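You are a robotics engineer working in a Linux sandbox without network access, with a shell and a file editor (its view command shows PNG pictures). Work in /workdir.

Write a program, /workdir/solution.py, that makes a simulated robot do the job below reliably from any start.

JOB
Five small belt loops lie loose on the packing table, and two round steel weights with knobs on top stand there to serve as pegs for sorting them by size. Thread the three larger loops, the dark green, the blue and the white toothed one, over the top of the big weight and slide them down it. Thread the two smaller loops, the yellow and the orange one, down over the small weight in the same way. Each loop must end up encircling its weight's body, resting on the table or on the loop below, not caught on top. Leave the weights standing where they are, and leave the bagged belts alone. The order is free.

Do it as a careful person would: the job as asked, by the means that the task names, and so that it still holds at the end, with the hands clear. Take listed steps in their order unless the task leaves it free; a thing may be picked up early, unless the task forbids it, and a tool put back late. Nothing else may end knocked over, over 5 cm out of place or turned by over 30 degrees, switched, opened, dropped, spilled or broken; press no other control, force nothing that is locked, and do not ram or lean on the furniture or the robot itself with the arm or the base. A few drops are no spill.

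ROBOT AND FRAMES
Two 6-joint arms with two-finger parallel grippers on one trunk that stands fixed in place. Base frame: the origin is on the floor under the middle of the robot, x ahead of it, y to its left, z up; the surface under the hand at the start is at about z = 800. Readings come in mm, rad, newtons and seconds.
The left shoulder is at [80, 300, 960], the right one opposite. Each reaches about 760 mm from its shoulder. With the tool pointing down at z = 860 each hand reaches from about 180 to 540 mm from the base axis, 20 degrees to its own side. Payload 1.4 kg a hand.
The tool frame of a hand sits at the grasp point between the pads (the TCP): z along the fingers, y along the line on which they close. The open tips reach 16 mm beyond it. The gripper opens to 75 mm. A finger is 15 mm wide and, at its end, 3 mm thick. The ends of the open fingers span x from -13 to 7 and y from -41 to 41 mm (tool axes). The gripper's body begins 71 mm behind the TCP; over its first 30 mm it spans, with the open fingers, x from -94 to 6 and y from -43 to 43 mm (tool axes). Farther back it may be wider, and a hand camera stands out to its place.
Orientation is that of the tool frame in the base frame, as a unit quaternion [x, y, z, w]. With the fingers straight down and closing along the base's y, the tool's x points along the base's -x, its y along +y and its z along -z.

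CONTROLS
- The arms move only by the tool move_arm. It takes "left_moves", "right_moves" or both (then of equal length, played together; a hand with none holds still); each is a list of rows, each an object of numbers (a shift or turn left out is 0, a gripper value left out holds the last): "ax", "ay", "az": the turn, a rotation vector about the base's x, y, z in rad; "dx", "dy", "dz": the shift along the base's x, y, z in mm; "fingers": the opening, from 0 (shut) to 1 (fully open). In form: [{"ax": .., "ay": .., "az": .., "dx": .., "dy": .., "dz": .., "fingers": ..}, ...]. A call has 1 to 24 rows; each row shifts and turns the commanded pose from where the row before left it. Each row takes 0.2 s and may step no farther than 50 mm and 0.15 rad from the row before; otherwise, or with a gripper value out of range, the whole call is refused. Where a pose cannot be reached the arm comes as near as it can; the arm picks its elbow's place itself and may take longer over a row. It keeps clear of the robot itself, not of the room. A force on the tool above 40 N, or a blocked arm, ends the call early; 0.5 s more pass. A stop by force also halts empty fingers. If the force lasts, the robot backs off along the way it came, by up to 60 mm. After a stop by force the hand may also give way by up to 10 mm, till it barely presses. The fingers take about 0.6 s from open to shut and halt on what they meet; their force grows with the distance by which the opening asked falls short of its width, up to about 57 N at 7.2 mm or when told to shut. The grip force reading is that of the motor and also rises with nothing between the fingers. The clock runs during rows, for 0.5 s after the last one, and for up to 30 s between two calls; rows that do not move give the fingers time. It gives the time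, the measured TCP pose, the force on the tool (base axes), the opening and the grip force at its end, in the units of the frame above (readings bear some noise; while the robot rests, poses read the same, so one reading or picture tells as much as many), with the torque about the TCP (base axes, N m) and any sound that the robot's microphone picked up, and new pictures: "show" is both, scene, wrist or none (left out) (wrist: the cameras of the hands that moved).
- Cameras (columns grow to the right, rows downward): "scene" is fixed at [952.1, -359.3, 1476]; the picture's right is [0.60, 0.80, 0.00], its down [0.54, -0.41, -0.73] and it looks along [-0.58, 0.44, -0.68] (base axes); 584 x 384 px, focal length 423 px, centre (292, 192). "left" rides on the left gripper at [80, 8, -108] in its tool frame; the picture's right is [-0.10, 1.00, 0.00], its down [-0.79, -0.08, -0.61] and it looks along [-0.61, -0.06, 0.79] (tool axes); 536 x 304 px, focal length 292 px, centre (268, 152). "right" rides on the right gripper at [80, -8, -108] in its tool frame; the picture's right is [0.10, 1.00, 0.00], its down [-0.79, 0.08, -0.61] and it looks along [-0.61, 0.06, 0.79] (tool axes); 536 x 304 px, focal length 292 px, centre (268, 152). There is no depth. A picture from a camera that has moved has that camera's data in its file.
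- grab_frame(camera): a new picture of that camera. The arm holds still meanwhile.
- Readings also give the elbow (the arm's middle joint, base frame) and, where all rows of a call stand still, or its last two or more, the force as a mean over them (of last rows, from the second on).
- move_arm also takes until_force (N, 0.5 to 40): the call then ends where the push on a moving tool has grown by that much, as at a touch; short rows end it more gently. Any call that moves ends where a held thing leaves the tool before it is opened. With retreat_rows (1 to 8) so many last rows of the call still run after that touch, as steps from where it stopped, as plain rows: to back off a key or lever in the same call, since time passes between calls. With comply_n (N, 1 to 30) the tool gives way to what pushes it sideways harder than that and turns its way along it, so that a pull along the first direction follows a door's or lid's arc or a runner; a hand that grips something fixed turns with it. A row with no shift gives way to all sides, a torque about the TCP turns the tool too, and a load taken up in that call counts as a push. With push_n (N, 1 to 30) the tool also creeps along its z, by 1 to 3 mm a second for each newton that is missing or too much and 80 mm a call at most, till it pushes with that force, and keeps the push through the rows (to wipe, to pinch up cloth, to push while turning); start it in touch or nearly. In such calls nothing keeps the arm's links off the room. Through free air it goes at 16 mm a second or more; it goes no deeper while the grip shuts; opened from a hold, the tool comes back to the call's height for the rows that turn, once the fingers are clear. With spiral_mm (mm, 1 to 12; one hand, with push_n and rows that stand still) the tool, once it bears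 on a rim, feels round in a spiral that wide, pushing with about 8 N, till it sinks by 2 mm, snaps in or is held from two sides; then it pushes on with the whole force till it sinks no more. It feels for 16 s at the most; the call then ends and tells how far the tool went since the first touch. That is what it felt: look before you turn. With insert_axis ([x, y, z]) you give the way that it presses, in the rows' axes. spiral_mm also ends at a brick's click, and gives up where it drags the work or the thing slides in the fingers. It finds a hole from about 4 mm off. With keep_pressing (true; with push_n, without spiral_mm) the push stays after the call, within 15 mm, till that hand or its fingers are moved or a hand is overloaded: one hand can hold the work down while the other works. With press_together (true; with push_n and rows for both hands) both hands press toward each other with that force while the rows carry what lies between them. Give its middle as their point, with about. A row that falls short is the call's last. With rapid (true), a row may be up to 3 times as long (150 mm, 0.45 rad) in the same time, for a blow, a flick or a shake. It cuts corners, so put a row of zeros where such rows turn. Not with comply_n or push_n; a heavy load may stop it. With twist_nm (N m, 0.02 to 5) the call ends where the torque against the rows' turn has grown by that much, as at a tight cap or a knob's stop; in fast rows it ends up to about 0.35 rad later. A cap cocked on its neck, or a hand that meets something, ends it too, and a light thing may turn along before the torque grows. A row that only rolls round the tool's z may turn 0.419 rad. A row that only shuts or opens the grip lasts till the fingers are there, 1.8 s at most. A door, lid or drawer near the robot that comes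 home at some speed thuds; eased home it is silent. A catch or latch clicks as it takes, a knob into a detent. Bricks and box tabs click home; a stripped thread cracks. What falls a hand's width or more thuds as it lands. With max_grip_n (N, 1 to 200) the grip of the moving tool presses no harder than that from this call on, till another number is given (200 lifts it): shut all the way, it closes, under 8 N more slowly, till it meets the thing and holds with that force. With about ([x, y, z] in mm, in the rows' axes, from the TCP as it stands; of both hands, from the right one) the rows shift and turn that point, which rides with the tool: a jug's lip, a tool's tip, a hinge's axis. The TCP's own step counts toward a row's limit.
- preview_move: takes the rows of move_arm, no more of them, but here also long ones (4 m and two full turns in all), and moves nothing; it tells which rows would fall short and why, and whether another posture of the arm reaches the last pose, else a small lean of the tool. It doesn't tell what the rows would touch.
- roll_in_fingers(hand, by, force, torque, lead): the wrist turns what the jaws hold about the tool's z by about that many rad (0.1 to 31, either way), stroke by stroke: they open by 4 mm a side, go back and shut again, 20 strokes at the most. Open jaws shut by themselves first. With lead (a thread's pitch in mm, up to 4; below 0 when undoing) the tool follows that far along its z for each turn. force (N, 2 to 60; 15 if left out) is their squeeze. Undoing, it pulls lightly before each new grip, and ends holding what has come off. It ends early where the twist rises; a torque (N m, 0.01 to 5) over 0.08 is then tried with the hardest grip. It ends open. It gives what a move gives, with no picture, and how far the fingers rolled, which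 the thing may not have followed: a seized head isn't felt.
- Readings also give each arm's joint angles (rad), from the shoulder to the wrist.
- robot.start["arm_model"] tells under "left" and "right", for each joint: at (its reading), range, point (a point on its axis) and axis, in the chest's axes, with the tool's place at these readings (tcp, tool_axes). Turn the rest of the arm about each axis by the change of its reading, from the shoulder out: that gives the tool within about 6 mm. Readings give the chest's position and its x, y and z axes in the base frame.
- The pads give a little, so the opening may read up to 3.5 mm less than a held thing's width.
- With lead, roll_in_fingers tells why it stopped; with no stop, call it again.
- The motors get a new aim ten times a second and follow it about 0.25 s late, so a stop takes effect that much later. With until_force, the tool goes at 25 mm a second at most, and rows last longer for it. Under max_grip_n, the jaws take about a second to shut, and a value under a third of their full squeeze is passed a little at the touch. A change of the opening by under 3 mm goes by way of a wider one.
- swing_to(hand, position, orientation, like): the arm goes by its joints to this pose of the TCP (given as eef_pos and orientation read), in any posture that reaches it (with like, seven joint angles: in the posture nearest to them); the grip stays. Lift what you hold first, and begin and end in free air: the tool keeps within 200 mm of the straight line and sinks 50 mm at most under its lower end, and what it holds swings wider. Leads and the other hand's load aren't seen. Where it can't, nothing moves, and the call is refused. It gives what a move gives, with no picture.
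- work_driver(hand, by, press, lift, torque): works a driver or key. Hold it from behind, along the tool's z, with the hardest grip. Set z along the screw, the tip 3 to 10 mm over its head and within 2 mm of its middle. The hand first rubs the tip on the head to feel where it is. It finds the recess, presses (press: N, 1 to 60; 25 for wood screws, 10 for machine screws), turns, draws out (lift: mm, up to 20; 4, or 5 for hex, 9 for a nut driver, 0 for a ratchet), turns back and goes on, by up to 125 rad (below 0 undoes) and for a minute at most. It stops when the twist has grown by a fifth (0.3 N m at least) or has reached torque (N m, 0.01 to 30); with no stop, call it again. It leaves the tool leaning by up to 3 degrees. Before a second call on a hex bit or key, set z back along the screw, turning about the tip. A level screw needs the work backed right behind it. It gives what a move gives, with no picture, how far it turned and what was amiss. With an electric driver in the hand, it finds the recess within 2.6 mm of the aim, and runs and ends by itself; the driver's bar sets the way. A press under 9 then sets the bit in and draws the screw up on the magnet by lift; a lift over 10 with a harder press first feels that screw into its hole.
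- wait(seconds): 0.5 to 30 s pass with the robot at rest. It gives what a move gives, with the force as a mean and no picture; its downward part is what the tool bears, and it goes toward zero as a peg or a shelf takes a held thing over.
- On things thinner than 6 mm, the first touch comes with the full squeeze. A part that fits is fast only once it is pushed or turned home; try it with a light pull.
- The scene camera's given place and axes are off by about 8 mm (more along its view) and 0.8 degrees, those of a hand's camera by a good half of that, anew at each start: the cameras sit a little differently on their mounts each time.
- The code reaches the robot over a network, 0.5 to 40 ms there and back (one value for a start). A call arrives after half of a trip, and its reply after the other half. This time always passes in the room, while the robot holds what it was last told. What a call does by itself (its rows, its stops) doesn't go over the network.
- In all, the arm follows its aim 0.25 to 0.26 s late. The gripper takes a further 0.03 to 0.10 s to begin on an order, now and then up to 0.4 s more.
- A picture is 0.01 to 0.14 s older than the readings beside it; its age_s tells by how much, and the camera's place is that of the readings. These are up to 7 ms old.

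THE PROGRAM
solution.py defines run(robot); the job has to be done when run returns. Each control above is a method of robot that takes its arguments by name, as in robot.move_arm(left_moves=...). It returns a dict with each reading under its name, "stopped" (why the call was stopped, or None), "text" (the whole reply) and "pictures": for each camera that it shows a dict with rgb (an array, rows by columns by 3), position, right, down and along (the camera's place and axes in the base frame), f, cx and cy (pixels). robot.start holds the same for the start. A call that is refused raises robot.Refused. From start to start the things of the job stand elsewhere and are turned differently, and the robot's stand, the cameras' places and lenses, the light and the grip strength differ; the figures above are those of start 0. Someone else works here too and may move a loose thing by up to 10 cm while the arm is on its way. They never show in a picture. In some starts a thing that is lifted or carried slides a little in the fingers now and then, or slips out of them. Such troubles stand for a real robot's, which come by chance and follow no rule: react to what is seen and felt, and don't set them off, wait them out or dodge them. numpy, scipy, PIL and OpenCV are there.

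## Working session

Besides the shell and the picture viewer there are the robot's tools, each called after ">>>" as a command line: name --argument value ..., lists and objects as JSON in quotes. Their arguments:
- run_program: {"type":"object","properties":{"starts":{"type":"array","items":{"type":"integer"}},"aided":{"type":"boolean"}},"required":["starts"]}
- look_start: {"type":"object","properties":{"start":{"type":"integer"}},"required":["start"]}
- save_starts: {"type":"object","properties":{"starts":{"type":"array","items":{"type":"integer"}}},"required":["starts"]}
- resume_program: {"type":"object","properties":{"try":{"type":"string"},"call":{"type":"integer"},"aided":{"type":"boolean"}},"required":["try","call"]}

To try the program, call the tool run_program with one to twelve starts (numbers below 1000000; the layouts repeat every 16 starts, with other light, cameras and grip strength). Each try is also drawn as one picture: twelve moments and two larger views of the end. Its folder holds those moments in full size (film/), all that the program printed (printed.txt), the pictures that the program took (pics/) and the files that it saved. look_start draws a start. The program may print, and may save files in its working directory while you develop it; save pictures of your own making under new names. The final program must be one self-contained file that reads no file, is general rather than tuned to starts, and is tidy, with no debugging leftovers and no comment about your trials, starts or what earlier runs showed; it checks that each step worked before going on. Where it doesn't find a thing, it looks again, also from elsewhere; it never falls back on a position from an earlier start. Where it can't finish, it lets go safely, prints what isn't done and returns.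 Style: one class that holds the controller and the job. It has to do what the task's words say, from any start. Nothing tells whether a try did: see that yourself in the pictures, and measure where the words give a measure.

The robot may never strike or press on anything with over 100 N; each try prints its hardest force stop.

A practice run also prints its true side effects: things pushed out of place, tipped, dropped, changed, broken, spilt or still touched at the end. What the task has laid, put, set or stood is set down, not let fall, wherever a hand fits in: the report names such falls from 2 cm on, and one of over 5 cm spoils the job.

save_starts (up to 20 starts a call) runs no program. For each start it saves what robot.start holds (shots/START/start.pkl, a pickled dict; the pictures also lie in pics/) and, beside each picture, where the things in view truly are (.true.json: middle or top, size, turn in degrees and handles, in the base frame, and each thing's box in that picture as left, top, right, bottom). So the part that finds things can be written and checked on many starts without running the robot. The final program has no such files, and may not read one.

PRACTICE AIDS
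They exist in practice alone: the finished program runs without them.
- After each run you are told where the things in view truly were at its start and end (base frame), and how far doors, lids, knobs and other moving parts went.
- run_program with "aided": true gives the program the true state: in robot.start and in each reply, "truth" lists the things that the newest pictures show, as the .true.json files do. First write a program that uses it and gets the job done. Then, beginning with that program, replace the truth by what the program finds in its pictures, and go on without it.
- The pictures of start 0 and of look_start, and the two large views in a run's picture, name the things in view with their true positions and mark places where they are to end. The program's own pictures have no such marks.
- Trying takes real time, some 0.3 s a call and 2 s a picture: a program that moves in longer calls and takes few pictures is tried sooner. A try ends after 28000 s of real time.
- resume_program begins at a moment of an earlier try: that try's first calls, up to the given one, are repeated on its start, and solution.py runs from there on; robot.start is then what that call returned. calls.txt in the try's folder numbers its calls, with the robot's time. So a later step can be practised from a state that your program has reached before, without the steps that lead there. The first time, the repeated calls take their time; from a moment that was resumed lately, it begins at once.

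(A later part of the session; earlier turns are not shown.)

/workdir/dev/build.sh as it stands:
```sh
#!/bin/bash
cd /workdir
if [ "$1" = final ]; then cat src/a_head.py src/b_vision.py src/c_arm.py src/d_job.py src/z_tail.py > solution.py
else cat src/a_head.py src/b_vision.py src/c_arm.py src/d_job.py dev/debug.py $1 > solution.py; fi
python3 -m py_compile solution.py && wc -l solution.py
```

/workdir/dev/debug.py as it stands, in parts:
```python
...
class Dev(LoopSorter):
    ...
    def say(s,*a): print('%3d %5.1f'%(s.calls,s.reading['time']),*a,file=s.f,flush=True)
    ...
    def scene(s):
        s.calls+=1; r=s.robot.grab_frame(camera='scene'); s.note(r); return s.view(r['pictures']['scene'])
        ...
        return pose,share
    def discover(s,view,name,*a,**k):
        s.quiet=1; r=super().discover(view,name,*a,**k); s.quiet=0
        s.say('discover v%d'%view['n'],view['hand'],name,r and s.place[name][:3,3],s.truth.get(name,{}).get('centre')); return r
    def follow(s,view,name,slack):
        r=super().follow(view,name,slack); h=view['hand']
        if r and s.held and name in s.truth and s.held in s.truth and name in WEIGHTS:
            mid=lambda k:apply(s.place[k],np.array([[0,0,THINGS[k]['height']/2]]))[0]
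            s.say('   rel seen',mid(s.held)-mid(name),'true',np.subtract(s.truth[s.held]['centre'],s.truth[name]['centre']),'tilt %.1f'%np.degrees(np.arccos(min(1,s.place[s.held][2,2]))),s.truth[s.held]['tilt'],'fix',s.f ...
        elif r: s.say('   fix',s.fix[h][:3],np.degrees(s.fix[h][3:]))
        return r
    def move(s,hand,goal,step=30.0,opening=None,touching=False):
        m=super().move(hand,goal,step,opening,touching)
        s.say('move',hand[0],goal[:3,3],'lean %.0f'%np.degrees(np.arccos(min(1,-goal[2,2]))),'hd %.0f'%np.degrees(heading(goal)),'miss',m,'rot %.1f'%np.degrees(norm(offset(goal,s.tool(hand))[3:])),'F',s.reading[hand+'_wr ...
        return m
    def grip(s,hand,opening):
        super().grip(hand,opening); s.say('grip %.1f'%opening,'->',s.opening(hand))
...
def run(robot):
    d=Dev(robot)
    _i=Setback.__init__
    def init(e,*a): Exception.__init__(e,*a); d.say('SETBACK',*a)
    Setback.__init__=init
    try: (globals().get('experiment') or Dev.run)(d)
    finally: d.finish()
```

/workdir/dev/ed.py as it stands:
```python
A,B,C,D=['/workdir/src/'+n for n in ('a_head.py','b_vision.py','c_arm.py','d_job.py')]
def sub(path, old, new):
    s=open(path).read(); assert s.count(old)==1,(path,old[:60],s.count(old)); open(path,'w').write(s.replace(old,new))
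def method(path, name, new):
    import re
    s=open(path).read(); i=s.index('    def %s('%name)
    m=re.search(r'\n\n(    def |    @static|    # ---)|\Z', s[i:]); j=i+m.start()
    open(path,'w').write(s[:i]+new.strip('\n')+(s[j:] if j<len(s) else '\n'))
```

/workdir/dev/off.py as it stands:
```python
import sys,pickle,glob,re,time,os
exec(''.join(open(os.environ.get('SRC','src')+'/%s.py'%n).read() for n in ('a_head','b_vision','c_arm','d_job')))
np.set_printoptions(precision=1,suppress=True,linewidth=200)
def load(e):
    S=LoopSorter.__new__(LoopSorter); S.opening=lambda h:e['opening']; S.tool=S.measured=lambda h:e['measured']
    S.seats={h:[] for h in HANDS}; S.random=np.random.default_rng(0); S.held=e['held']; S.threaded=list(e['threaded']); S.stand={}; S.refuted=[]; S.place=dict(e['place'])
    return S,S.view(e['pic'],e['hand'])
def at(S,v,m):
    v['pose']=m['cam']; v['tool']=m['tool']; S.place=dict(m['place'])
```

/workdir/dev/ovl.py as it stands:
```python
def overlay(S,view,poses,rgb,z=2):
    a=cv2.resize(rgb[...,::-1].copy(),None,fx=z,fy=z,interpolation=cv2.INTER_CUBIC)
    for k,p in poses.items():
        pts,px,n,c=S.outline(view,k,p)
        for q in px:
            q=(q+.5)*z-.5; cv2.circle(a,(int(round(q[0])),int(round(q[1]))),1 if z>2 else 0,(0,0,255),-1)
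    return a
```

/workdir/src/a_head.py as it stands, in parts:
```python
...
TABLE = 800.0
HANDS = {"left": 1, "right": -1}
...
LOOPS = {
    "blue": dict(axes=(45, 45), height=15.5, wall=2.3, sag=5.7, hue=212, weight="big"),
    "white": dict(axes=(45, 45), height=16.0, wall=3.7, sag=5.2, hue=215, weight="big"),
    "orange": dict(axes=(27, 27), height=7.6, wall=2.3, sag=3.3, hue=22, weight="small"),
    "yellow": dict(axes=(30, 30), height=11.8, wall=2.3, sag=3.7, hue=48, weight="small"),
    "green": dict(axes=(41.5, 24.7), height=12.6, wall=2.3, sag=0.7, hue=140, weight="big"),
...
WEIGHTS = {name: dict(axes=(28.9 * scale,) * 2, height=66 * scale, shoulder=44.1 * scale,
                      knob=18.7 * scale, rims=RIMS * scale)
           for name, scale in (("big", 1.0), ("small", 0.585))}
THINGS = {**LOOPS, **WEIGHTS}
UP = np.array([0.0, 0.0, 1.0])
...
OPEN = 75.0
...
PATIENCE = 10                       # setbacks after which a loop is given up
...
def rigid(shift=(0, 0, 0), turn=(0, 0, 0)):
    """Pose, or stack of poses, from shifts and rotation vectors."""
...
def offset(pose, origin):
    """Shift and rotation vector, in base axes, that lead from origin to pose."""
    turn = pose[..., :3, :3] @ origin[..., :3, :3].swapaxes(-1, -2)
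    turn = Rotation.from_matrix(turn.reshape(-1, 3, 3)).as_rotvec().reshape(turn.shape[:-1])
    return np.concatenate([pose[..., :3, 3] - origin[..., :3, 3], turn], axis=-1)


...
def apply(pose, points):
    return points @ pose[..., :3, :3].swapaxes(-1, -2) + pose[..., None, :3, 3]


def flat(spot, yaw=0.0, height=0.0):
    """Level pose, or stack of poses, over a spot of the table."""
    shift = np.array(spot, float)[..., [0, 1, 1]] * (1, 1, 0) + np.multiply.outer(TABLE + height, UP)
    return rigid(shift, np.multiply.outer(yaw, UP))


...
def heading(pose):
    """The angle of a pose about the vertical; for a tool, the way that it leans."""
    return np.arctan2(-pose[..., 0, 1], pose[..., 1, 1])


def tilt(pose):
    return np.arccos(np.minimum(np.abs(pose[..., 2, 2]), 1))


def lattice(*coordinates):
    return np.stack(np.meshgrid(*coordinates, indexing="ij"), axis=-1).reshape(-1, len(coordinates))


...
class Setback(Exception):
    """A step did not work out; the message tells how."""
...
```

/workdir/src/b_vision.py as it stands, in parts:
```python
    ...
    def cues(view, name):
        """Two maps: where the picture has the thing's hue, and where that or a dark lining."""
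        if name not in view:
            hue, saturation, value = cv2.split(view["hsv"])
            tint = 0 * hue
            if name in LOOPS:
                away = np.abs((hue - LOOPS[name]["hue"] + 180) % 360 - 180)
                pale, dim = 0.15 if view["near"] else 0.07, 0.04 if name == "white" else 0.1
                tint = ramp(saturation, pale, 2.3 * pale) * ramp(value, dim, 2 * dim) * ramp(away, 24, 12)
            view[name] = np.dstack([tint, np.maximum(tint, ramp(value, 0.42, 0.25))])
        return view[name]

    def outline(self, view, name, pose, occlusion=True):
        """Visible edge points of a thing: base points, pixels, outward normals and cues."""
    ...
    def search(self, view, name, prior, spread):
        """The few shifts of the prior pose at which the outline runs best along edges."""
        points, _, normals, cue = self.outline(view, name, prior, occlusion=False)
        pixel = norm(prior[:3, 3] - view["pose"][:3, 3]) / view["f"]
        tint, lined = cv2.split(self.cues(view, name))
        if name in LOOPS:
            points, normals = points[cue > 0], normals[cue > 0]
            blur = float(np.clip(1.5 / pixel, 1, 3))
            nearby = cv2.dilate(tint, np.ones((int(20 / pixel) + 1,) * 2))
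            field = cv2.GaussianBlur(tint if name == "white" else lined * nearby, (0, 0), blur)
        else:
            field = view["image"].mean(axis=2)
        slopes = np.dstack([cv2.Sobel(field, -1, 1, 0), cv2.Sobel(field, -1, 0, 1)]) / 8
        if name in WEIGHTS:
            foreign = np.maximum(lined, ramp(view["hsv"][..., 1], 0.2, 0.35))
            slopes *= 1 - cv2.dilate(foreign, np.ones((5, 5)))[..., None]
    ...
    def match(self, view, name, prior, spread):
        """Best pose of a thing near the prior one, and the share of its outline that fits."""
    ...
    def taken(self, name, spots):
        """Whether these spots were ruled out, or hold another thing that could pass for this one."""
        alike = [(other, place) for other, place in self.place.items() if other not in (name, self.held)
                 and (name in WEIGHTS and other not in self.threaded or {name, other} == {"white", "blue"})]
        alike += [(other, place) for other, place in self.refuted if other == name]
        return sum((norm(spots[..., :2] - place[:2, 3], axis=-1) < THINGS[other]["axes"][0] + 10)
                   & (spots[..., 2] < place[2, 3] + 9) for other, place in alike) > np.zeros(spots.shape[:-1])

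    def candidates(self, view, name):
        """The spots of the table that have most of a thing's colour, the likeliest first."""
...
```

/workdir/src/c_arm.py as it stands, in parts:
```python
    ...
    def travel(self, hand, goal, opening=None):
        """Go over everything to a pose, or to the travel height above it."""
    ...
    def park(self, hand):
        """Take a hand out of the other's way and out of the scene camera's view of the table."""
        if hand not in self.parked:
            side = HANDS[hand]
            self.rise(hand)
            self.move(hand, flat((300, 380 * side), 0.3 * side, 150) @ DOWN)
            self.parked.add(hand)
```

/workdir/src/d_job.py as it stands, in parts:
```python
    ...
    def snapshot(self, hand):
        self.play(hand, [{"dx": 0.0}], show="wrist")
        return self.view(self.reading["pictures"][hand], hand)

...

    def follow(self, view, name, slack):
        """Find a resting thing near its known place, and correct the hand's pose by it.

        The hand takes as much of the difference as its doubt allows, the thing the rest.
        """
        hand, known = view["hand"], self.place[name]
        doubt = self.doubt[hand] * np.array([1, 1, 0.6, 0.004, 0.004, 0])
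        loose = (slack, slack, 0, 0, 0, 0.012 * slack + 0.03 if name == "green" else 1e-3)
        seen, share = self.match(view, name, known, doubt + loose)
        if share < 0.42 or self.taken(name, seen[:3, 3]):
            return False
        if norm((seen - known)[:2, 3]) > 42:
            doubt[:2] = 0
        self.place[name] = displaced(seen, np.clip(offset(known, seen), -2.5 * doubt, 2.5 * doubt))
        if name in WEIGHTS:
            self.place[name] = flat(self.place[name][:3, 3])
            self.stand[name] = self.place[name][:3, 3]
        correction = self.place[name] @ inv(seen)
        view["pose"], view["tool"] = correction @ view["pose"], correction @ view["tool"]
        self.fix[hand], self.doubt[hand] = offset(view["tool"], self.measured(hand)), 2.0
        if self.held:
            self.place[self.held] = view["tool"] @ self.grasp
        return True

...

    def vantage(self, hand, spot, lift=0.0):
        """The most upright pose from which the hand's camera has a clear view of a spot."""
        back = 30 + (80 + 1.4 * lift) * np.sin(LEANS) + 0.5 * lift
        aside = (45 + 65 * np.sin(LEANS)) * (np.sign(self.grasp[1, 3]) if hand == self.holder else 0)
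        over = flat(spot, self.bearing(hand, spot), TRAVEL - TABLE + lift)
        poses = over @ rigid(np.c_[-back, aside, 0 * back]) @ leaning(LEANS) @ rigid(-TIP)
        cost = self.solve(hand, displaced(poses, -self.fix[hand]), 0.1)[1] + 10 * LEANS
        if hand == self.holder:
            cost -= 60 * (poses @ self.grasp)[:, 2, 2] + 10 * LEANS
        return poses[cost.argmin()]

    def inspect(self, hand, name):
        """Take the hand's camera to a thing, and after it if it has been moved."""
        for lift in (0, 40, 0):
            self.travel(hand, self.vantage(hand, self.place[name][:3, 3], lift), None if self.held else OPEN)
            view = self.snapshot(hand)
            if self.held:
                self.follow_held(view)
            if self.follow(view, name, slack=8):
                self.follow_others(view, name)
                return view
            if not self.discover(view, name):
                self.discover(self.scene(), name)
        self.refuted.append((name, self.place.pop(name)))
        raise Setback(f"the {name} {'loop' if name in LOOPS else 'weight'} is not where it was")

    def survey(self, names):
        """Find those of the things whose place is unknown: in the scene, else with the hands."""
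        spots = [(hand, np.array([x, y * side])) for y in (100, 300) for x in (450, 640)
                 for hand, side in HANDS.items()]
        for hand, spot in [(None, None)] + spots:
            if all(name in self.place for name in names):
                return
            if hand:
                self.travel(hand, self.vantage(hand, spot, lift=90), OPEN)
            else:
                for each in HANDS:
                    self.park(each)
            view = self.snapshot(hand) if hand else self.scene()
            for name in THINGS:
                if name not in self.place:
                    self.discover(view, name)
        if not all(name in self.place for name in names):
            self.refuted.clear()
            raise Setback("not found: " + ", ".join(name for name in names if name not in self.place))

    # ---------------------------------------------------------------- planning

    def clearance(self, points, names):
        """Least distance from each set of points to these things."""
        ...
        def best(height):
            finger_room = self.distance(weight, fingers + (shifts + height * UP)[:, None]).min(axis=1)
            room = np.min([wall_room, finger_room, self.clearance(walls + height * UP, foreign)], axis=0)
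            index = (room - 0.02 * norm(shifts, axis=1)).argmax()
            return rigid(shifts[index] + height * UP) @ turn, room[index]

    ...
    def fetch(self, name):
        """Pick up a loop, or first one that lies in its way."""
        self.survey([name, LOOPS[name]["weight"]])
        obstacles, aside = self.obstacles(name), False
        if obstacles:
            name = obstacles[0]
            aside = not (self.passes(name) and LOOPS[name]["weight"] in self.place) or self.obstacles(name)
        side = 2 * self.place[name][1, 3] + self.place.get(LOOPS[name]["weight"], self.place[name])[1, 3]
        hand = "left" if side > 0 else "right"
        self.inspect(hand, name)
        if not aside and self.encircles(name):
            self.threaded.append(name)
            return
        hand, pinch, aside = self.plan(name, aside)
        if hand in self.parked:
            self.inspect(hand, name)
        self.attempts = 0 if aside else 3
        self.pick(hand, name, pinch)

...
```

>>> run_program --starts '[48,50,51,53,55,56,59,60]' --aided true

```text
start 48: the program ran to its end; ended at 85 s after 53 calls; force stops 0; side effects: green loop tipped; picture: runs/026_start48/film.png
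truly, at the start (base frame, mm): 60 mm flat belt middle [412.0, 70.0, 806.0], turned -34.0 degrees; check weight middle [592.0, 124.0, 819.0], turned -86.0 degrees; 54 mm flat belt middle [496.0, 207.0, 804.0], turned 77.0 degrees; 90 mm timing belt middle [438.0, -44.0, 808.0], turned 93.0 degrees; check weight middle [528.0, 51.0, 833.0], turned 10.0 degrees; 90 mm flat belt middle [429.0, -193.0, 808.0], turned -157.0 degrees; green belt middle [611.0, -147.0, 806.0], turned 49.0 degrees; packing list middle [790.0, 280.0, 800.0], its own corners [[736.0, 163.0, 800.0], [918.0, 268.0, 801.0], [844.0, 397.0, 800.0], [662.0, 292.0, 800.0]], 100% lying open
truly, at the end (base frame, mm): 60 mm flat belt middle [412.0, 70.0, 806.0], turned -34.0 degrees; check weight middle [592.0, 124.0, 819.0], turned -86.0 degrees; 54 mm flat belt middle [564.0, 122.0, 846.0], turned 81.0 degrees; 90 mm timing belt middle [438.0, -44.0, 808.0], turned 93.0 degrees; check weight middle [523.0, 128.0, 833.0], turned 5.0 degrees; 90 mm flat belt middle [429.0, -193.0, 808.0], turned -157.0 degrees; green belt middle [597.0, 70.0, 806.0], turned 129.0 degrees
green off 38 -> rel [ 74. -58. -27.] tilt 180 [800.0, 813.0] view 8
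orange off 19 -> rel [-28.  -2.  27.] tilt 8 [839.0, 853.0] view 16

start 50: the program ran to its end; ended at 75 s after 47 calls; force stops 0; side effects: green loop tipped; small flat belt tipped; picture: runs/026_start50/film.png
truly, at the start (base frame, mm): 60 mm flat belt middle [427.0, 34.0, 806.0], turned 92.0 degrees; check weight middle [504.0, 163.0, 819.0], turned -102.0 degrees; 54 mm flat belt middle [396.0, 230.0, 804.0], turned -111.0 degrees; 90 mm timing belt middle [444.0, -66.0, 808.0], turned 154.0 degrees; check weight middle [565.0, -44.0, 833.0], turned -178.0 degrees; 90 mm flat belt middle [414.0, -203.0, 808.0], turned -35.0 degrees; green belt middle [566.0, -146.0, 806.0], turned 33.0 degrees; packing list middle [790.0, 280.0, 800.0], its own corners [[736.0, 163.0, 800.0], [918.0, 268.0, 801.0], [844.0, 397.0, 800.0], [662.0, 292.0, 800.0]], 100% lying open
truly, at the end (base frame, mm): 60 mm flat belt middle [427.0, 34.0, 806.0], turned 92.0 degrees; check weight middle [504.0, 163.0, 819.0], turned -102.0 degrees; 54 mm flat belt middle [511.0, 141.0, 822.0], turned -137.0 degrees; 90 mm timing belt middle [444.0, -66.0, 808.0], turned 154.0 degrees; check weight middle [565.0, -44.0, 833.0], turned -178.0 degrees; 90 mm flat belt middle [414.0, -203.0, 808.0], turned -35.0 degrees; green belt middle [497.0, -58.0, 815.0], turned 119.0 degrees
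green off 21 -> rel [-68. -14. -18.] tilt 157 [796.0, 834.0] view 8
orange off 33 -> rel [  7. -22.   3.] tilt 61 [790.0, 855.0] view 14

start 51: the program ran to its end; ended at 85 s after 56 calls; force stops 0; side effects: small flat belt tipped; picture: runs/026_start51/film.png
truly, at the start (base frame, mm): 60 mm flat belt middle [376.0, 67.0, 806.0], turned 85.0 degrees; check weight middle [487.0, 179.0, 819.0], turned -52.0 degrees; 54 mm flat belt middle [354.0, 241.0, 804.0], turned -20.0 degrees; 90 mm timing belt middle [408.0, -72.0, 808.0], turned -27.0 degrees; check weight middle [544.0, -75.0, 833.0], turned 95.0 degrees; 90 mm flat belt middle [432.0, -201.0, 808.0], turned -35.0 degrees; green belt middle [594.0, -248.0, 806.0], turned -85.0 degrees; packing list middle [740.0, 280.0, 800.0], its own corners [[686.0, 163.0, 800.0], [868.0, 268.0, 801.0], [794.0, 397.0, 800.0], [612.0, 292.0, 800.0]], 100% lying open; bag of belts middle [701.0, -562.0, 890.0], turned 93.0 degrees
truly, at the end (base frame, mm): 60 mm flat belt middle [376.0, 67.0, 806.0], turned 85.0 degrees; check weight middle [487.0, 179.0, 819.0], turned -52.0 degrees; 54 mm flat belt middle [420.0, 173.0, 804.0], turned -118.0 degrees; 90 mm timing belt middle [408.0, -72.0, 808.0], turned -27.0 degrees; check weight middle [544.0, -75.0, 833.0], turned 95.0 degrees; 90 mm flat belt middle [544.0, -77.0, 808.0], turned -50.0 degrees; green belt middle [594.0, -248.0, 806.0], turned -85.0 degrees
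blue off 18 -> rel [  0.  -2. -25.] tilt 0 [800.0, 816.0] view 8
Setback: the orange loop is not under the hand.
orange off 25 -> rel [-67.  -6. -15.] tilt 180 [800.0, 808.0] view 17

start 53: the program ran to its end; ended at 76 s after 48 calls; force stops 0; side effects: small flat belt tipped; timing belt tipped; picture: runs/026_start53/film.png
truly, at the start (base frame, mm): 60 mm flat belt middle [463.0, 91.0, 806.0], turned 177.0 degrees; check weight middle [564.0, 226.0, 819.0], turned -21.0 degrees; 54 mm flat belt middle [498.0, 348.0, 804.0], turned -107.0 degrees; 90 mm timing belt middle [446.0, -28.0, 808.0], turned 41.0 degrees; check weight middle [567.0, 16.0, 833.0], turned -90.0 degrees; 90 mm flat belt middle [470.0, -159.0, 808.0], turned 30.0 degrees; green belt middle [630.0, -181.0, 806.0], turned -83.0 degrees
truly, at the end (base frame, mm): 60 mm flat belt middle [560.0, 237.0, 824.0], turned -177.0 degrees; check weight middle [564.0, 226.0, 819.0], turned -21.0 degrees; 54 mm flat belt middle [498.0, 348.0, 804.0], turned -107.0 degrees; 90 mm timing belt middle [548.0, 12.0, 838.0], turned 58.0 degrees; check weight middle [567.0, 16.0, 833.0], turned -90.0 degrees; 90 mm flat belt middle [470.0, -159.0, 808.0], turned 30.0 degrees; green belt middle [630.0, -181.0, 806.0], turned -83.0 degrees
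white off 36 -> rel [-19.  -4.   5.] tilt 62 [783.0, 894.0] view 8
yellow off 32 -> rel [-4. 11.  5.] tilt 51 [800.0, 848.0] view 14

start 55: the program ran to its end; ended at 73 s after 48 calls; force stops 0; side effects: green loop tipped; small flat belt tipped; picture: runs/026_start55/film.png
truly, at the start (base frame, mm): 60 mm flat belt middle [383.0, 90.0, 806.0], turned -113.0 degrees; check weight middle [466.0, 110.0, 819.0], turned 90.0 degrees; 54 mm flat belt middle [377.0, 322.0, 804.0], turned -71.0 degrees; 90 mm timing belt middle [412.0, -68.0, 808.0], turned 127.0 degrees; check weight middle [545.0, -40.0, 833.0], turned 98.0 degrees; 90 mm flat belt middle [432.0, -205.0, 808.0], turned 87.0 degrees; green belt middle [658.0, -166.0, 806.0], turned -148.0 degrees; packing list middle [740.0, 280.0, 800.0], its own corners [[686.0, 163.0, 800.0], [868.0, 268.0, 801.0], [794.0, 397.0, 800.0], [612.0, 292.0, 800.0]], 100% lying open; bag of belts middle [701.0, -562.0, 890.0], turned 93.0 degrees
truly, at the end (base frame, mm): 60 mm flat belt middle [383.0, 90.0, 806.0], turned -113.0 degrees; check weight middle [466.0, 110.0, 819.0], turned 90.0 degrees; 54 mm flat belt middle [458.0, 83.0, 821.0], turned -76.0 degrees; 90 mm timing belt middle [412.0, -68.0, 808.0], turned 127.0 degrees; check weight middle [545.0, -40.0, 833.0], turned 99.0 degrees; 90 mm flat belt middle [432.0, -205.0, 808.0], turned 87.0 degrees; green belt middle [455.0, 7.0, 806.0], turned -160.0 degrees
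green off 38 -> rel [-90.  47. -27.] tilt 180 [800.0, 813.0] view 8
orange off 33 -> rel [ -8. -27.   2.] tilt 53 [791.0, 852.0] view 14

start 56: the program ran to its end; ended at 76 s after 47 calls; force stops 0; side effects: small flat belt tipped; picture: runs/026_start56/film.png
truly, at the start (base frame, mm): 60 mm flat belt middle [355.0, 78.0, 806.0], turned -78.0 degrees; check weight middle [449.0, 201.0, 819.0], turned 158.0 degrees; 54 mm flat belt middle [350.0, 309.0, 804.0], turned 123.0 degrees; 90 mm timing belt middle [326.0, -44.0, 808.0], turned 122.0 degrees; check weight middle [466.0, -48.0, 833.0], turned -63.0 degrees; 90 mm flat belt middle [400.0, -160.0, 808.0], turned 90.0 degrees; green belt middle [541.0, -226.0, 806.0], turned 143.0 degrees; packing list middle [740.0, 330.0, 800.0], its own corners [[686.0, 213.0, 800.0], [868.0, 318.0, 801.0], [794.0, 447.0, 800.0], [612.0, 342.0, 800.0]], 100% lying open; bag of belts middle [701.0, -512.0, 890.0], turned 93.0 degrees
truly, at the end (base frame, mm): 60 mm flat belt middle [448.0, 200.0, 806.0], turned -84.0 degrees; check weight middle [449.0, 201.0, 819.0], turned 158.0 degrees; 54 mm flat belt middle [350.0, 309.0, 804.0], turned 123.0 degrees; 90 mm timing belt middle [326.0, -44.0, 808.0], turned 122.0 degrees; check weight middle [466.0, -48.0, 833.0], turned -63.0 degrees; 90 mm flat belt middle [458.0, -66.0, 838.0], turned 24.0 degrees; green belt middle [541.0, -226.0, 806.0], turned 143.0 degrees
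blue off 44 -> rel [ -8. -18.   5.] tilt 61 [783.0, 893.0] view 8
yellow off 8 -> rel [ -1.  -1. -13.] tilt 0 [800.0, 812.0] view 14

start 59: the program ran to its end; ended at 108 s after 63 calls; force stops 0; side effects: small flat belt tipped; picture: runs/026_start59/film.png
truly, at the start (base frame, mm): 60 mm flat belt middle [334.0, 149.0, 806.0], turned -54.0 degrees; check weight middle [470.0, 253.0, 819.0], turned 36.0 degrees; 54 mm flat belt middle [390.0, 338.0, 804.0], turned -66.0 degrees; 90 mm timing belt middle [343.0, -37.0, 808.0], turned -168.0 degrees; check weight middle [467.0, 68.0, 833.0], turned -40.0 degrees; 90 mm flat belt middle [384.0, -155.0, 808.0], turned 118.0 degrees; green belt middle [614.0, -95.0, 806.0], turned -160.0 degrees; packing list middle [740.0, 330.0, 800.0], its own corners [[686.0, 213.0, 800.0], [868.0, 318.0, 801.0], [794.0, 447.0, 800.0], [612.0, 342.0, 800.0]], 100% lying open; bag of belts middle [701.0, -512.0, 890.0], turned 93.0 degrees
truly, at the end (base frame, mm): 60 mm flat belt middle [486.0, 251.0, 824.0], turned -41.0 degrees; check weight middle [470.0, 253.0, 819.0], turned 36.0 degrees; 54 mm flat belt middle [390.0, 338.0, 804.0], turned -66.0 degrees; 90 mm timing belt middle [466.0, 72.0, 808.0], turned 177.0 degrees; check weight middle [467.0, 68.0, 833.0], turned -40.0 degrees; 90 mm flat belt middle [384.0, -155.0, 808.0], turned 118.0 degrees; green belt middle [614.0, -95.0, 806.0], turned -160.0 degrees
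Setback: the white loop is not under the hand.
white off 23 -> rel [ -1.   4. -25.] tilt 0 [800.0, 816.0] view 12
yellow off 21 -> rel [16. -2.  5.] tilt 51 [790.0, 858.0] view 18

start 60: the program ran to its end; ended at 81 s after 48 calls; force stops 0; side effects: small flat belt tipped; picture: runs/026_start60/film.png
truly, at the start (base frame, mm): 60 mm flat belt middle [406.0, 80.0, 806.0], turned -41.0 degrees; check weight middle [532.0, 142.0, 819.0], turned 9.0 degrees; 54 mm flat belt middle [471.0, 231.0, 804.0], turned 46.0 degrees; 90 mm timing belt middle [379.0, -34.0, 808.0], turned -73.0 degrees; check weight middle [527.0, 33.0, 833.0], turned 150.0 degrees; 90 mm flat belt middle [459.0, -182.0, 808.0], turned 23.0 degrees; green belt middle [602.0, -149.0, 806.0], turned 97.0 degrees; packing list middle [740.0, 280.0, 800.0], its own corners [[686.0, 163.0, 800.0], [868.0, 268.0, 801.0], [794.0, 397.0, 800.0], [612.0, 292.0, 800.0]], 100% lying open; bag of belts middle [701.0, -562.0, 890.0], turned 93.0 degrees; roll of clear tape middle [640.0, 660.0, 830.0], turned 90.0 degrees
truly, at the end (base frame, mm): 60 mm flat belt middle [406.0, 80.0, 806.0], turned -41.0 degrees; check weight middle [532.0, 142.0, 819.0], turned 9.0 degrees; 54 mm flat belt middle [558.0, 125.0, 821.0], turned 76.0 degrees; 90 mm timing belt middle [379.0, -34.0, 808.0], turned -73.0 degrees; check weight middle [527.0, 33.0, 833.0], turned 150.0 degrees; 90 mm flat belt middle [533.0, 37.0, 808.0], turned 9.0 degrees; green belt middle [602.0, -149.0, 806.0], turned 97.0 degrees
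blue off 17 -> rel [  6.   4. -25.] tilt 0 [800.0, 816.0] view 8
orange off 28 -> rel [ 26. -17.   2.] tilt 53 [791.0, 851.0] view 14
```

```bash
cd /workdir && cat > dev/slide.py <<'E'
exec(open('dev/off.py').read())
n=0
for d in sorted(glob.glob('runs/%s_start*'%sys.argv[1])):
    prev=None
    for e in pickle.load(open(d+'/views.pkl','rb')):
        if not e['hand']: continue
        m=[m for m in e['matches'] if m['name']==e['held']]
        if m:
            o=offset(m[-1]['pose'],m[-1]['prior']); o=np.r_[m[-1]['prior'][:3,:3].T@o[:3],np.degrees(m[-1]['prior'][:3,:3].T@o[3:])]
            if prev==e['held']:
                n+=1
                if (norm(o[:3])>2.5 or norm(o[3:])>3.5): print(d[5:],e['n'],e['held'],'%.2f'%m[-1]['share'],o,'z %.0f'%(m[-1]['pose'][2,3]-800))
            elif abs(o[2])>5 or norm(o[3:5])>5: print(d[5:],e['n'],e['held'],'FIRST %.2f'%m[-1]['share'],o)
        prev=e['held']
print(n)
E
python3 dev/slide.py '025'; grep -E "TRUTH big|discover|SETB" runs/026_start48/trace.txt | tail -5
```

```text
025_start23 21 orange FIRST 0.82 [ 4.3  0.4  2.5 -5.4  3.2  0.5]
025_start23 37 green FIRST 0.86 [-1.5  0.5  4.2 -5.  -4.3  3.8]
025_start26 43 green 0.65 [ 0.4 -2.6  1.1 -0.9  0.5  3.2] z 44
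025_start32 43 green 0.62 [-2.6  1.3  1.3  0.5 -0.1  0.6] z 44
025_start38 37 green FIRST 0.85 [ 3.7  1.3  2.5 -4.7 -2.3 -6. ]
025_start41 6 blue FIRST 0.72 [-11.9  -5.9   5.9  -1.6   3.3   0. ]
230
  5   5.9 discover v3 None big [535.7  49.9 800. ] [528.0, 51.0, 833.0]
  5   5.9 discover v3 None small [598.1 122.3 800. ] [592.0, 124.0, 819.0]
 23  38.5    TRUTH big [528.0, 51.0, 833.0] -> [523.0, 128.0, 833.0] tilt 0
 39  64.3 discover v12 left small False [592.0, 124.0, 819.0]
 40  64.3 discover v13 None small [598.3 122.3 800. ] [592.0, 124.0, 819.0]
```

```bash
cd /workdir && cat > dev/t_tilt.py <<'E'
exec(open('dev/off.py').read()+open('dev/ovl.py').read())
ims=[]
def priors(name,spot,eye):
    R,h=LOOPS[name]['axes'][0],LOOPS[name]['height']
    out=[]
    for t,z in ((0,.4),(0,1),(0,1.5),(.4,.5),(.95,.85)):
        for way in np.arange(0,6.2,np.pi/4) if t else [0]:
            for yaw in np.arange(0,3,np.pi/3) if name=='green' else [0]:
                c=spot+(eye-spot)*(z*R)/(eye-spot)[2]
                out.append(rigid(c,t*np.array([np.cos(way),np.sin(way),0]))@rigid(-UP*h/2*(t>0),yaw*UP))
    return out
for d in sorted(glob.glob('runs/026_start*'))[int(sys.argv[1])::2]:
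    V=pickle.load(open(d+'/views.pkl','rb'))
    for l in open(d+'/printed.txt'):
        m=re.match(r'(\w+) off.*rel \[(.*?)\] tilt (\d+).*view (\d+)',l)
        if not m: continue
        name=m[1]; e=V[int(m[4])-2]; S,v=load(e); w=LOOPS[name]['weight']; mm=e['matches'][0]; at(S,v,mm); S.place[w]=mm['pose']
        corr=flat(mm['pose'][:3,3])@inv(mm['pose']); v['pose']=corr@v['pose']; v['tool']=corr@v['tool']; S.place[w]=corr@mm['pose']
        t=time.time(); C=S.candidates(v,name); best=(None,0); sh=[]
        for spot in C[:1]:
            for p in priors(name,spot,v['pose'][:3,3]):
                f=S.match(v,name,p,(12,12,10,.15,.15,.15)); sh.append(f[1])
                if f[1]>best[1]: best=f
        if best[0] is None: print(d[5:],name,'no candidate',m[2]); continue
        mid=apply(best[0],UP[None]*LOOPS[name]['height']/2)[0]-S.place[w][:3,3]-UP*WEIGHTS[w]['height']/2
        print(d[5:],name,len(C),(np.sort(sh)[::-1][:5]*100).round(),'seen',mid,'%.0f'%np.degrees(tilt(best[0])),'true',m[2],m[3],'%.0fs'%(time.time()-t),flush=True)
        a=e['pic']['rgb'][...,::-1].copy()
        for q in S.outline(v,name,best[0])[1]: cv2.circle(a,(int(round(q[0])),int(round(q[1]))),1,(0,0,255),-1)
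        ims.append(a[:260,70:470])
while len(ims)%4: ims.append(ims[0]*0)
cv2.imwrite('/tmp/t%s.png'%sys.argv[1],np.vstack([np.hstack(ims[i:i+4]) for i in range(0,len(ims),4)]))
E
python3 dev/t_tilt.py 0 > /tmp/a.txt & python3 dev/t_tilt.py 1 > /tmp/b.txt; wait; cat /tmp/a.txt /tmp/b.txt; python3 -c "
import cv2,numpy as np
cv2.imwrite('view/s.png',np.vstack([cv2.imread('/tmp/t%d.png'%i) for i in (0,1)]))"
```

```text
026_start48 green 4 [64. 63. 61. 58. 57.] seen [ 53.7  -6.2 -25.7] 3 true  74. -58. -27. 180 15s
026_start48 orange 5 [51. 50. 50. 50. 50.] seen [-24.5   1.1  24.8] 10 true -28.  -2.  27. 8 5s
026_start51 blue 6 [68. 68. 68. 68. 68.] seen [  1.4  -1.8 -26.8] 1 true   0.  -2. -25. 0 4s
026_start51 orange 3 [80. 80. 80. 80. 79.] seen [-68.7  -3.8 -13.7] 4 true -67.  -6. -15. 180 5s
026_start55 green 7 [80. 80. 80. 80. 80.] seen [-86.8  56.1 -33.6] 7 true -90.  47. -27. 180 16s
026_start55 orange 3 [79. 79. 79. 78. 78.] seen [-10.5 -26.7   2.7] 54 true  -8. -27.   2. 53 5s
026_start59 white 2 [45. 34. 34. 20. 18.] seen [-105.3 -147.    20. ] 64 true  -1.   4. -25. 0 9s
026_start59 yellow 2 [73. 72. 72. 71. 71.] seen [30.5 -5.3  2.9] 53 true 16. -2.  5. 51 5s
026_start50 green 2 [77. 77. 77. 77. 77.] seen [-68.1 -15.  -18. ] 23 true -68. -14. -18. 157 15s
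026_start50 orange 3 [69. 69. 69. 69. 68.] seen [  6.8 -22.4   2.6] 61 true   7. -22.   3. 61 5sTraceback (most recent call last):
  File "/workdir/dev/t_tilt.py", line 22, in <module>
    f=S.match(v,name,p,(12,12,10,.15,.15,.15)); sh.append(f[1])
  File "<string>", line 385, in match
  File "<string>", line 362, in search
  File "<string>", line 111, in sample
cv2.error: OpenCV(4.12.0) /io/opencv/modules/imgproc/src/imgwarp.cpp:1703: error: (-215:Assertion failed) !_map1.empty() in function 'remap'

[ WARN:0@0.059] global loadsave.cpp:275 findDecoder imread_('/tmp/t1.png'): can't open/read file: check file path/integrity
Traceback (most recent call last):
  File "<string>", line 3, in <module>
    cv2.imwrite('view/s.png',np.vstack([cv2.imread('/tmp/t%d.png'%i) for i in (0,1)]))
                             ~~~~~~~~~^^^^^^^^^^^^^^^^^^^^^^^^^^^^^^^^^^^^^^^^^^^^^^^
ValueError: all the input arrays must have same number of dimensions, but the array at index 0 has 3 dimension(s) and the array at index 1 has 2 dimension(s)
```

View /workdir/view/s.png

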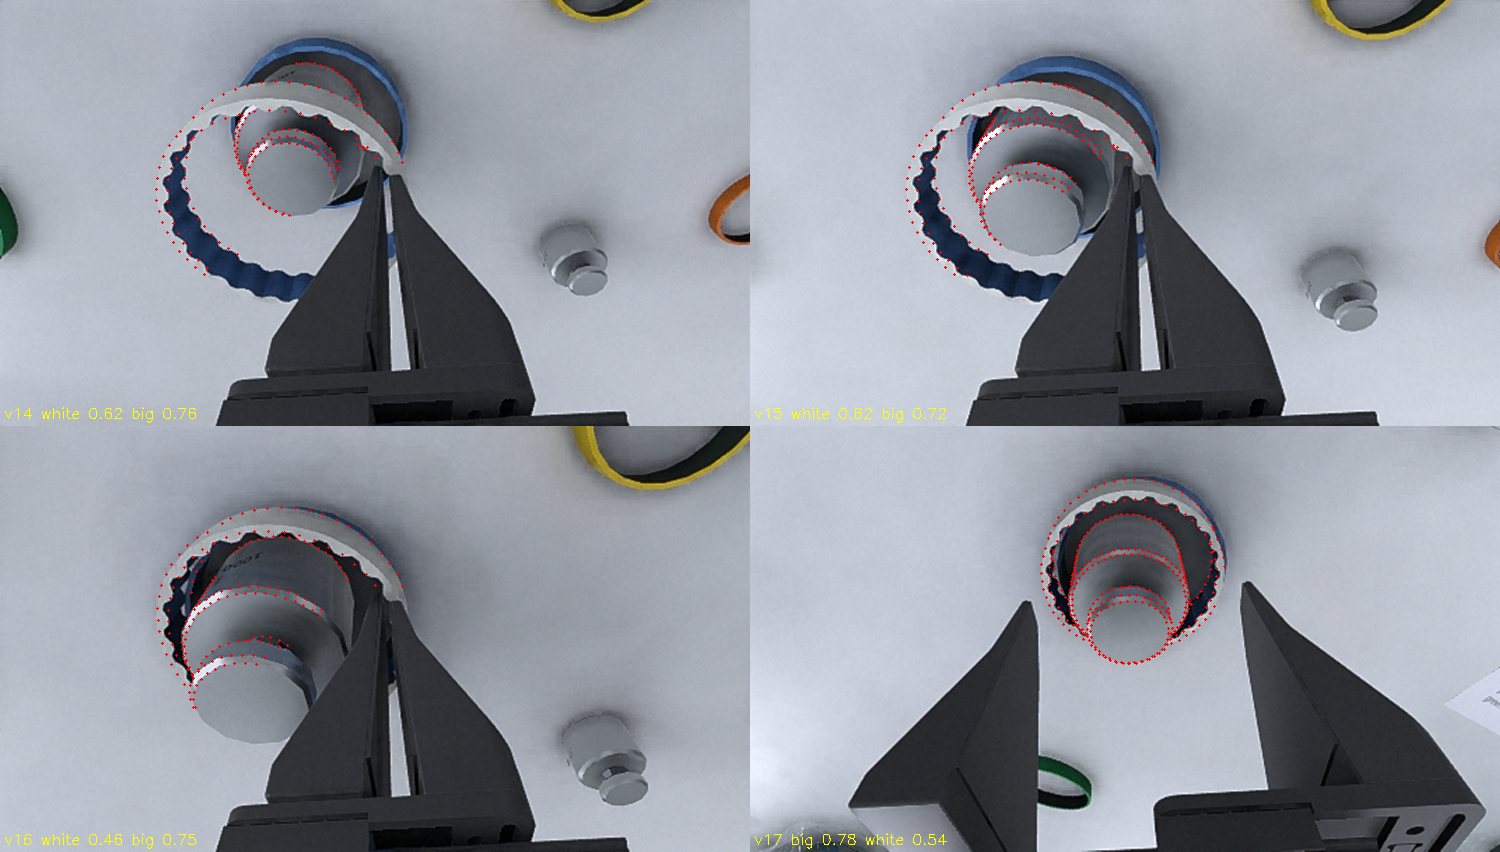

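```bash
cd /workdir && cat > /tmp/e.py <<'E'
exec(open('/workdir/dev/ed.py').read())
sub(B,'''        pixel = norm(prior[:3, 3] - view["pose"][:3, 3]) / view["f"]
        tint, lined''','''        if name in LOOPS:
            points, normals = points[cue > 0], normals[cue > 0]
        if len(points) < 10:
            return []
        pixel = norm(prior[:3, 3] - view["pose"][:3, 3]) / view["f"]
        tint, lined''')
sub(B,'''            points, normals = points[cue > 0], normals[cue > 0]
            blur''','''            blur''')
s=open(B).read(); i=s.index('    def discover('); s=s[:i].rstrip('\n')+'\n'; open(B,'w').write(s)
sub(D,'''    def vantage(self''','''    def guesses(self, view, name):
        """Groups of poses in which a thing may be, with their spread: level ones, then propped ones."""
        radius, oval = THINGS[name]["axes"][0], name == "green"
        yaws, turn = np.radians(np.arange(0, 180 if oval else 1, 30)), 0.3 if oval else 1e-3
        spots = ([self.stand[name]] if name in self.stand else []) + self.candidates(view, name)
        lift, lean = (8, 0.04) if view["hand"] else (4, 0.01)
        for spot in spots:
            yield flat(spot, yaws), (14, 14, lift, lean, lean, turn)
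        if view["hand"] and name in LOOPS:
            ways = np.radians(np.arange(0, 360, 60))
            leans = np.r_[[0 * UP], 0.8 * np.c_[np.cos(ways), np.sin(ways), 0 * ways]]
            for spot in spots[:3]:
                ray = view["pose"][:3, 3] - spot
                poses = rigid(spot + 0.7 * radius * ray / ray[2], leans) @ rigid(turn=np.outer(yaws[::2], UP))[:, None]
                yield poses.reshape(-1, 4, 4), (14, 14, 14, 0.2, 0.2, max(turn, 0.1))

    def discover(self, view, name):
        """Look for a thing all over the table and note its place; tells whether it was found."""
        for weight in WEIGHTS:
            if view["hand"] and name in LOOPS and weight in self.place:
                self.follow(view, weight, slack=2)
        best, share = None, 0.45
        for poses, spread in self.guesses(view, name):
            for pose, fit in (self.match(view, name, pose, spread) for pose in poses):
                if name in WEIGHTS or not view["hand"] or tilt(pose) < 0.17 and pose[2, 3] < TABLE + 10:
                    pose = flat(pose[:3, 3], heading(pose))
                if fit > share and not self.taken(name, pose[:3, 3]):
                    best, share = pose, fit
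            if share > 0.63:
                break
        if best is not None:
            self.place[name] = best
        return best is not None

    def vantage(self''')
sub(D,'def follow(self, view, name, slack):','def follow(self, view, name, slack, least=0.42):')
sub(D,'if share < 0.42 or self.taken','if share < least or self.taken')
sub(D,'''        for lift in (0, 40, 0):
''','''        for lift, least in ((0, 0.55), (40, 0.5), (0, 0.42)):
''')
sub(D,'self.follow(view, name, slack=8):','self.follow(view, name, 8, least):')
method(D,'survey','''
    def survey(self, names):
        """Find those of the things whose place is unknown: in the scene, else with the hands."""
        spots = [(spot, 20) for spot in self.stand.values()]
        spots += [(np.array([x, y]), 90) for y in (100, -100, 300, -300) for x in (450, 640)]
        for spot, lift in [(None, 0)] + spots:
            if all(name in self.place for name in names):
                return
            if spot is None:
                for hand in HANDS:
                    self.park(hand)
                view = self.scene()
            else:
                hand = nearer(spot)
                self.travel(hand, self.vantage(hand, spot, lift), OPEN)
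                view = self.snapshot(hand)
            for name in THINGS:
                if name not in self.place:
                    self.discover(view, name)
        if not all(name in self.place for name in names):
            self.refuted.clear()
            raise Setback("not found: " + ", ".join(name for name in names if name not in self.place))
''')
sub(D,'''        side = 2 * self.place[name][1, 3] + self.place.get(LOOPS[name]["weight"], self.place[name])[1, 3]
        hand = "left" if side > 0 else "right"
''','''        hand = nearer((2 * self.place[name] + self.place.get(LOOPS[name]["weight"], self.place[name]))[:3, 3])
''')
sub(A,'''def lattice(''','''def nearer(spot):
    return "left" if spot[1] > 0 else "right"


def lattice(''')
sub('/workdir/dev/debug.py','''def follow(s,view,name,slack):
        r=super().follow(view,name,slack)''','''def follow(s,view,name,slack,least=.42):
        r=super().follow(view,name,slack,least)''')
sub('/workdir/dev/debug.py',"r and s.place[name][:3,3],s.truth.get(name,{}).get('centre'))","r and s.place[name][:3,3],r and round(np.degrees(tilt(s.place[name]))),s.truth.get(name,{}).get('centre'),s.truth.get(name,{}).get('tilt'))")
E
python3 /tmp/e.py
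cat > dev/x3.py <<'E'
def experiment(d):
    rng=np.random.default_rng(int(d.start['right_eef_pos'][0]*10+d.start['left_eef_pos'][1]*1000))
    todo={str(rng.choice(['blue','white','green'])),str(rng.choice(['orange','yellow']))}
    for n in LOOPS:
        if n not in todo and n not in ONTOP: d.setbacks[n]=PATIENCE
    lower=d.lower
    def slip(hand,st):
        name=d.held
        if name not in todo: return lower(hand,st)
        todo.remove(name); w=LOOPS[name]['weight']
        r=rng.uniform(.2,1.3)*LOOPS[name]['axes'][0]; a=rng.uniform(0,6.3)
        g=rigid((r*np.cos(a),r*np.sin(a),8))@d.place[w]@st[0][0]@inv(d.grasp)
        d.move(hand,g); d.grip(hand,12); d.say('STAGED SLIP',name,r); print('staged',name,round(r)); d.grip(hand,0)
    d.lower=slip; d.report=lambda:print(d.threaded)
    d.run()
ONTOP=()
E
dev/build.sh dev/x3.py
```

```text
1127 solution.py
```

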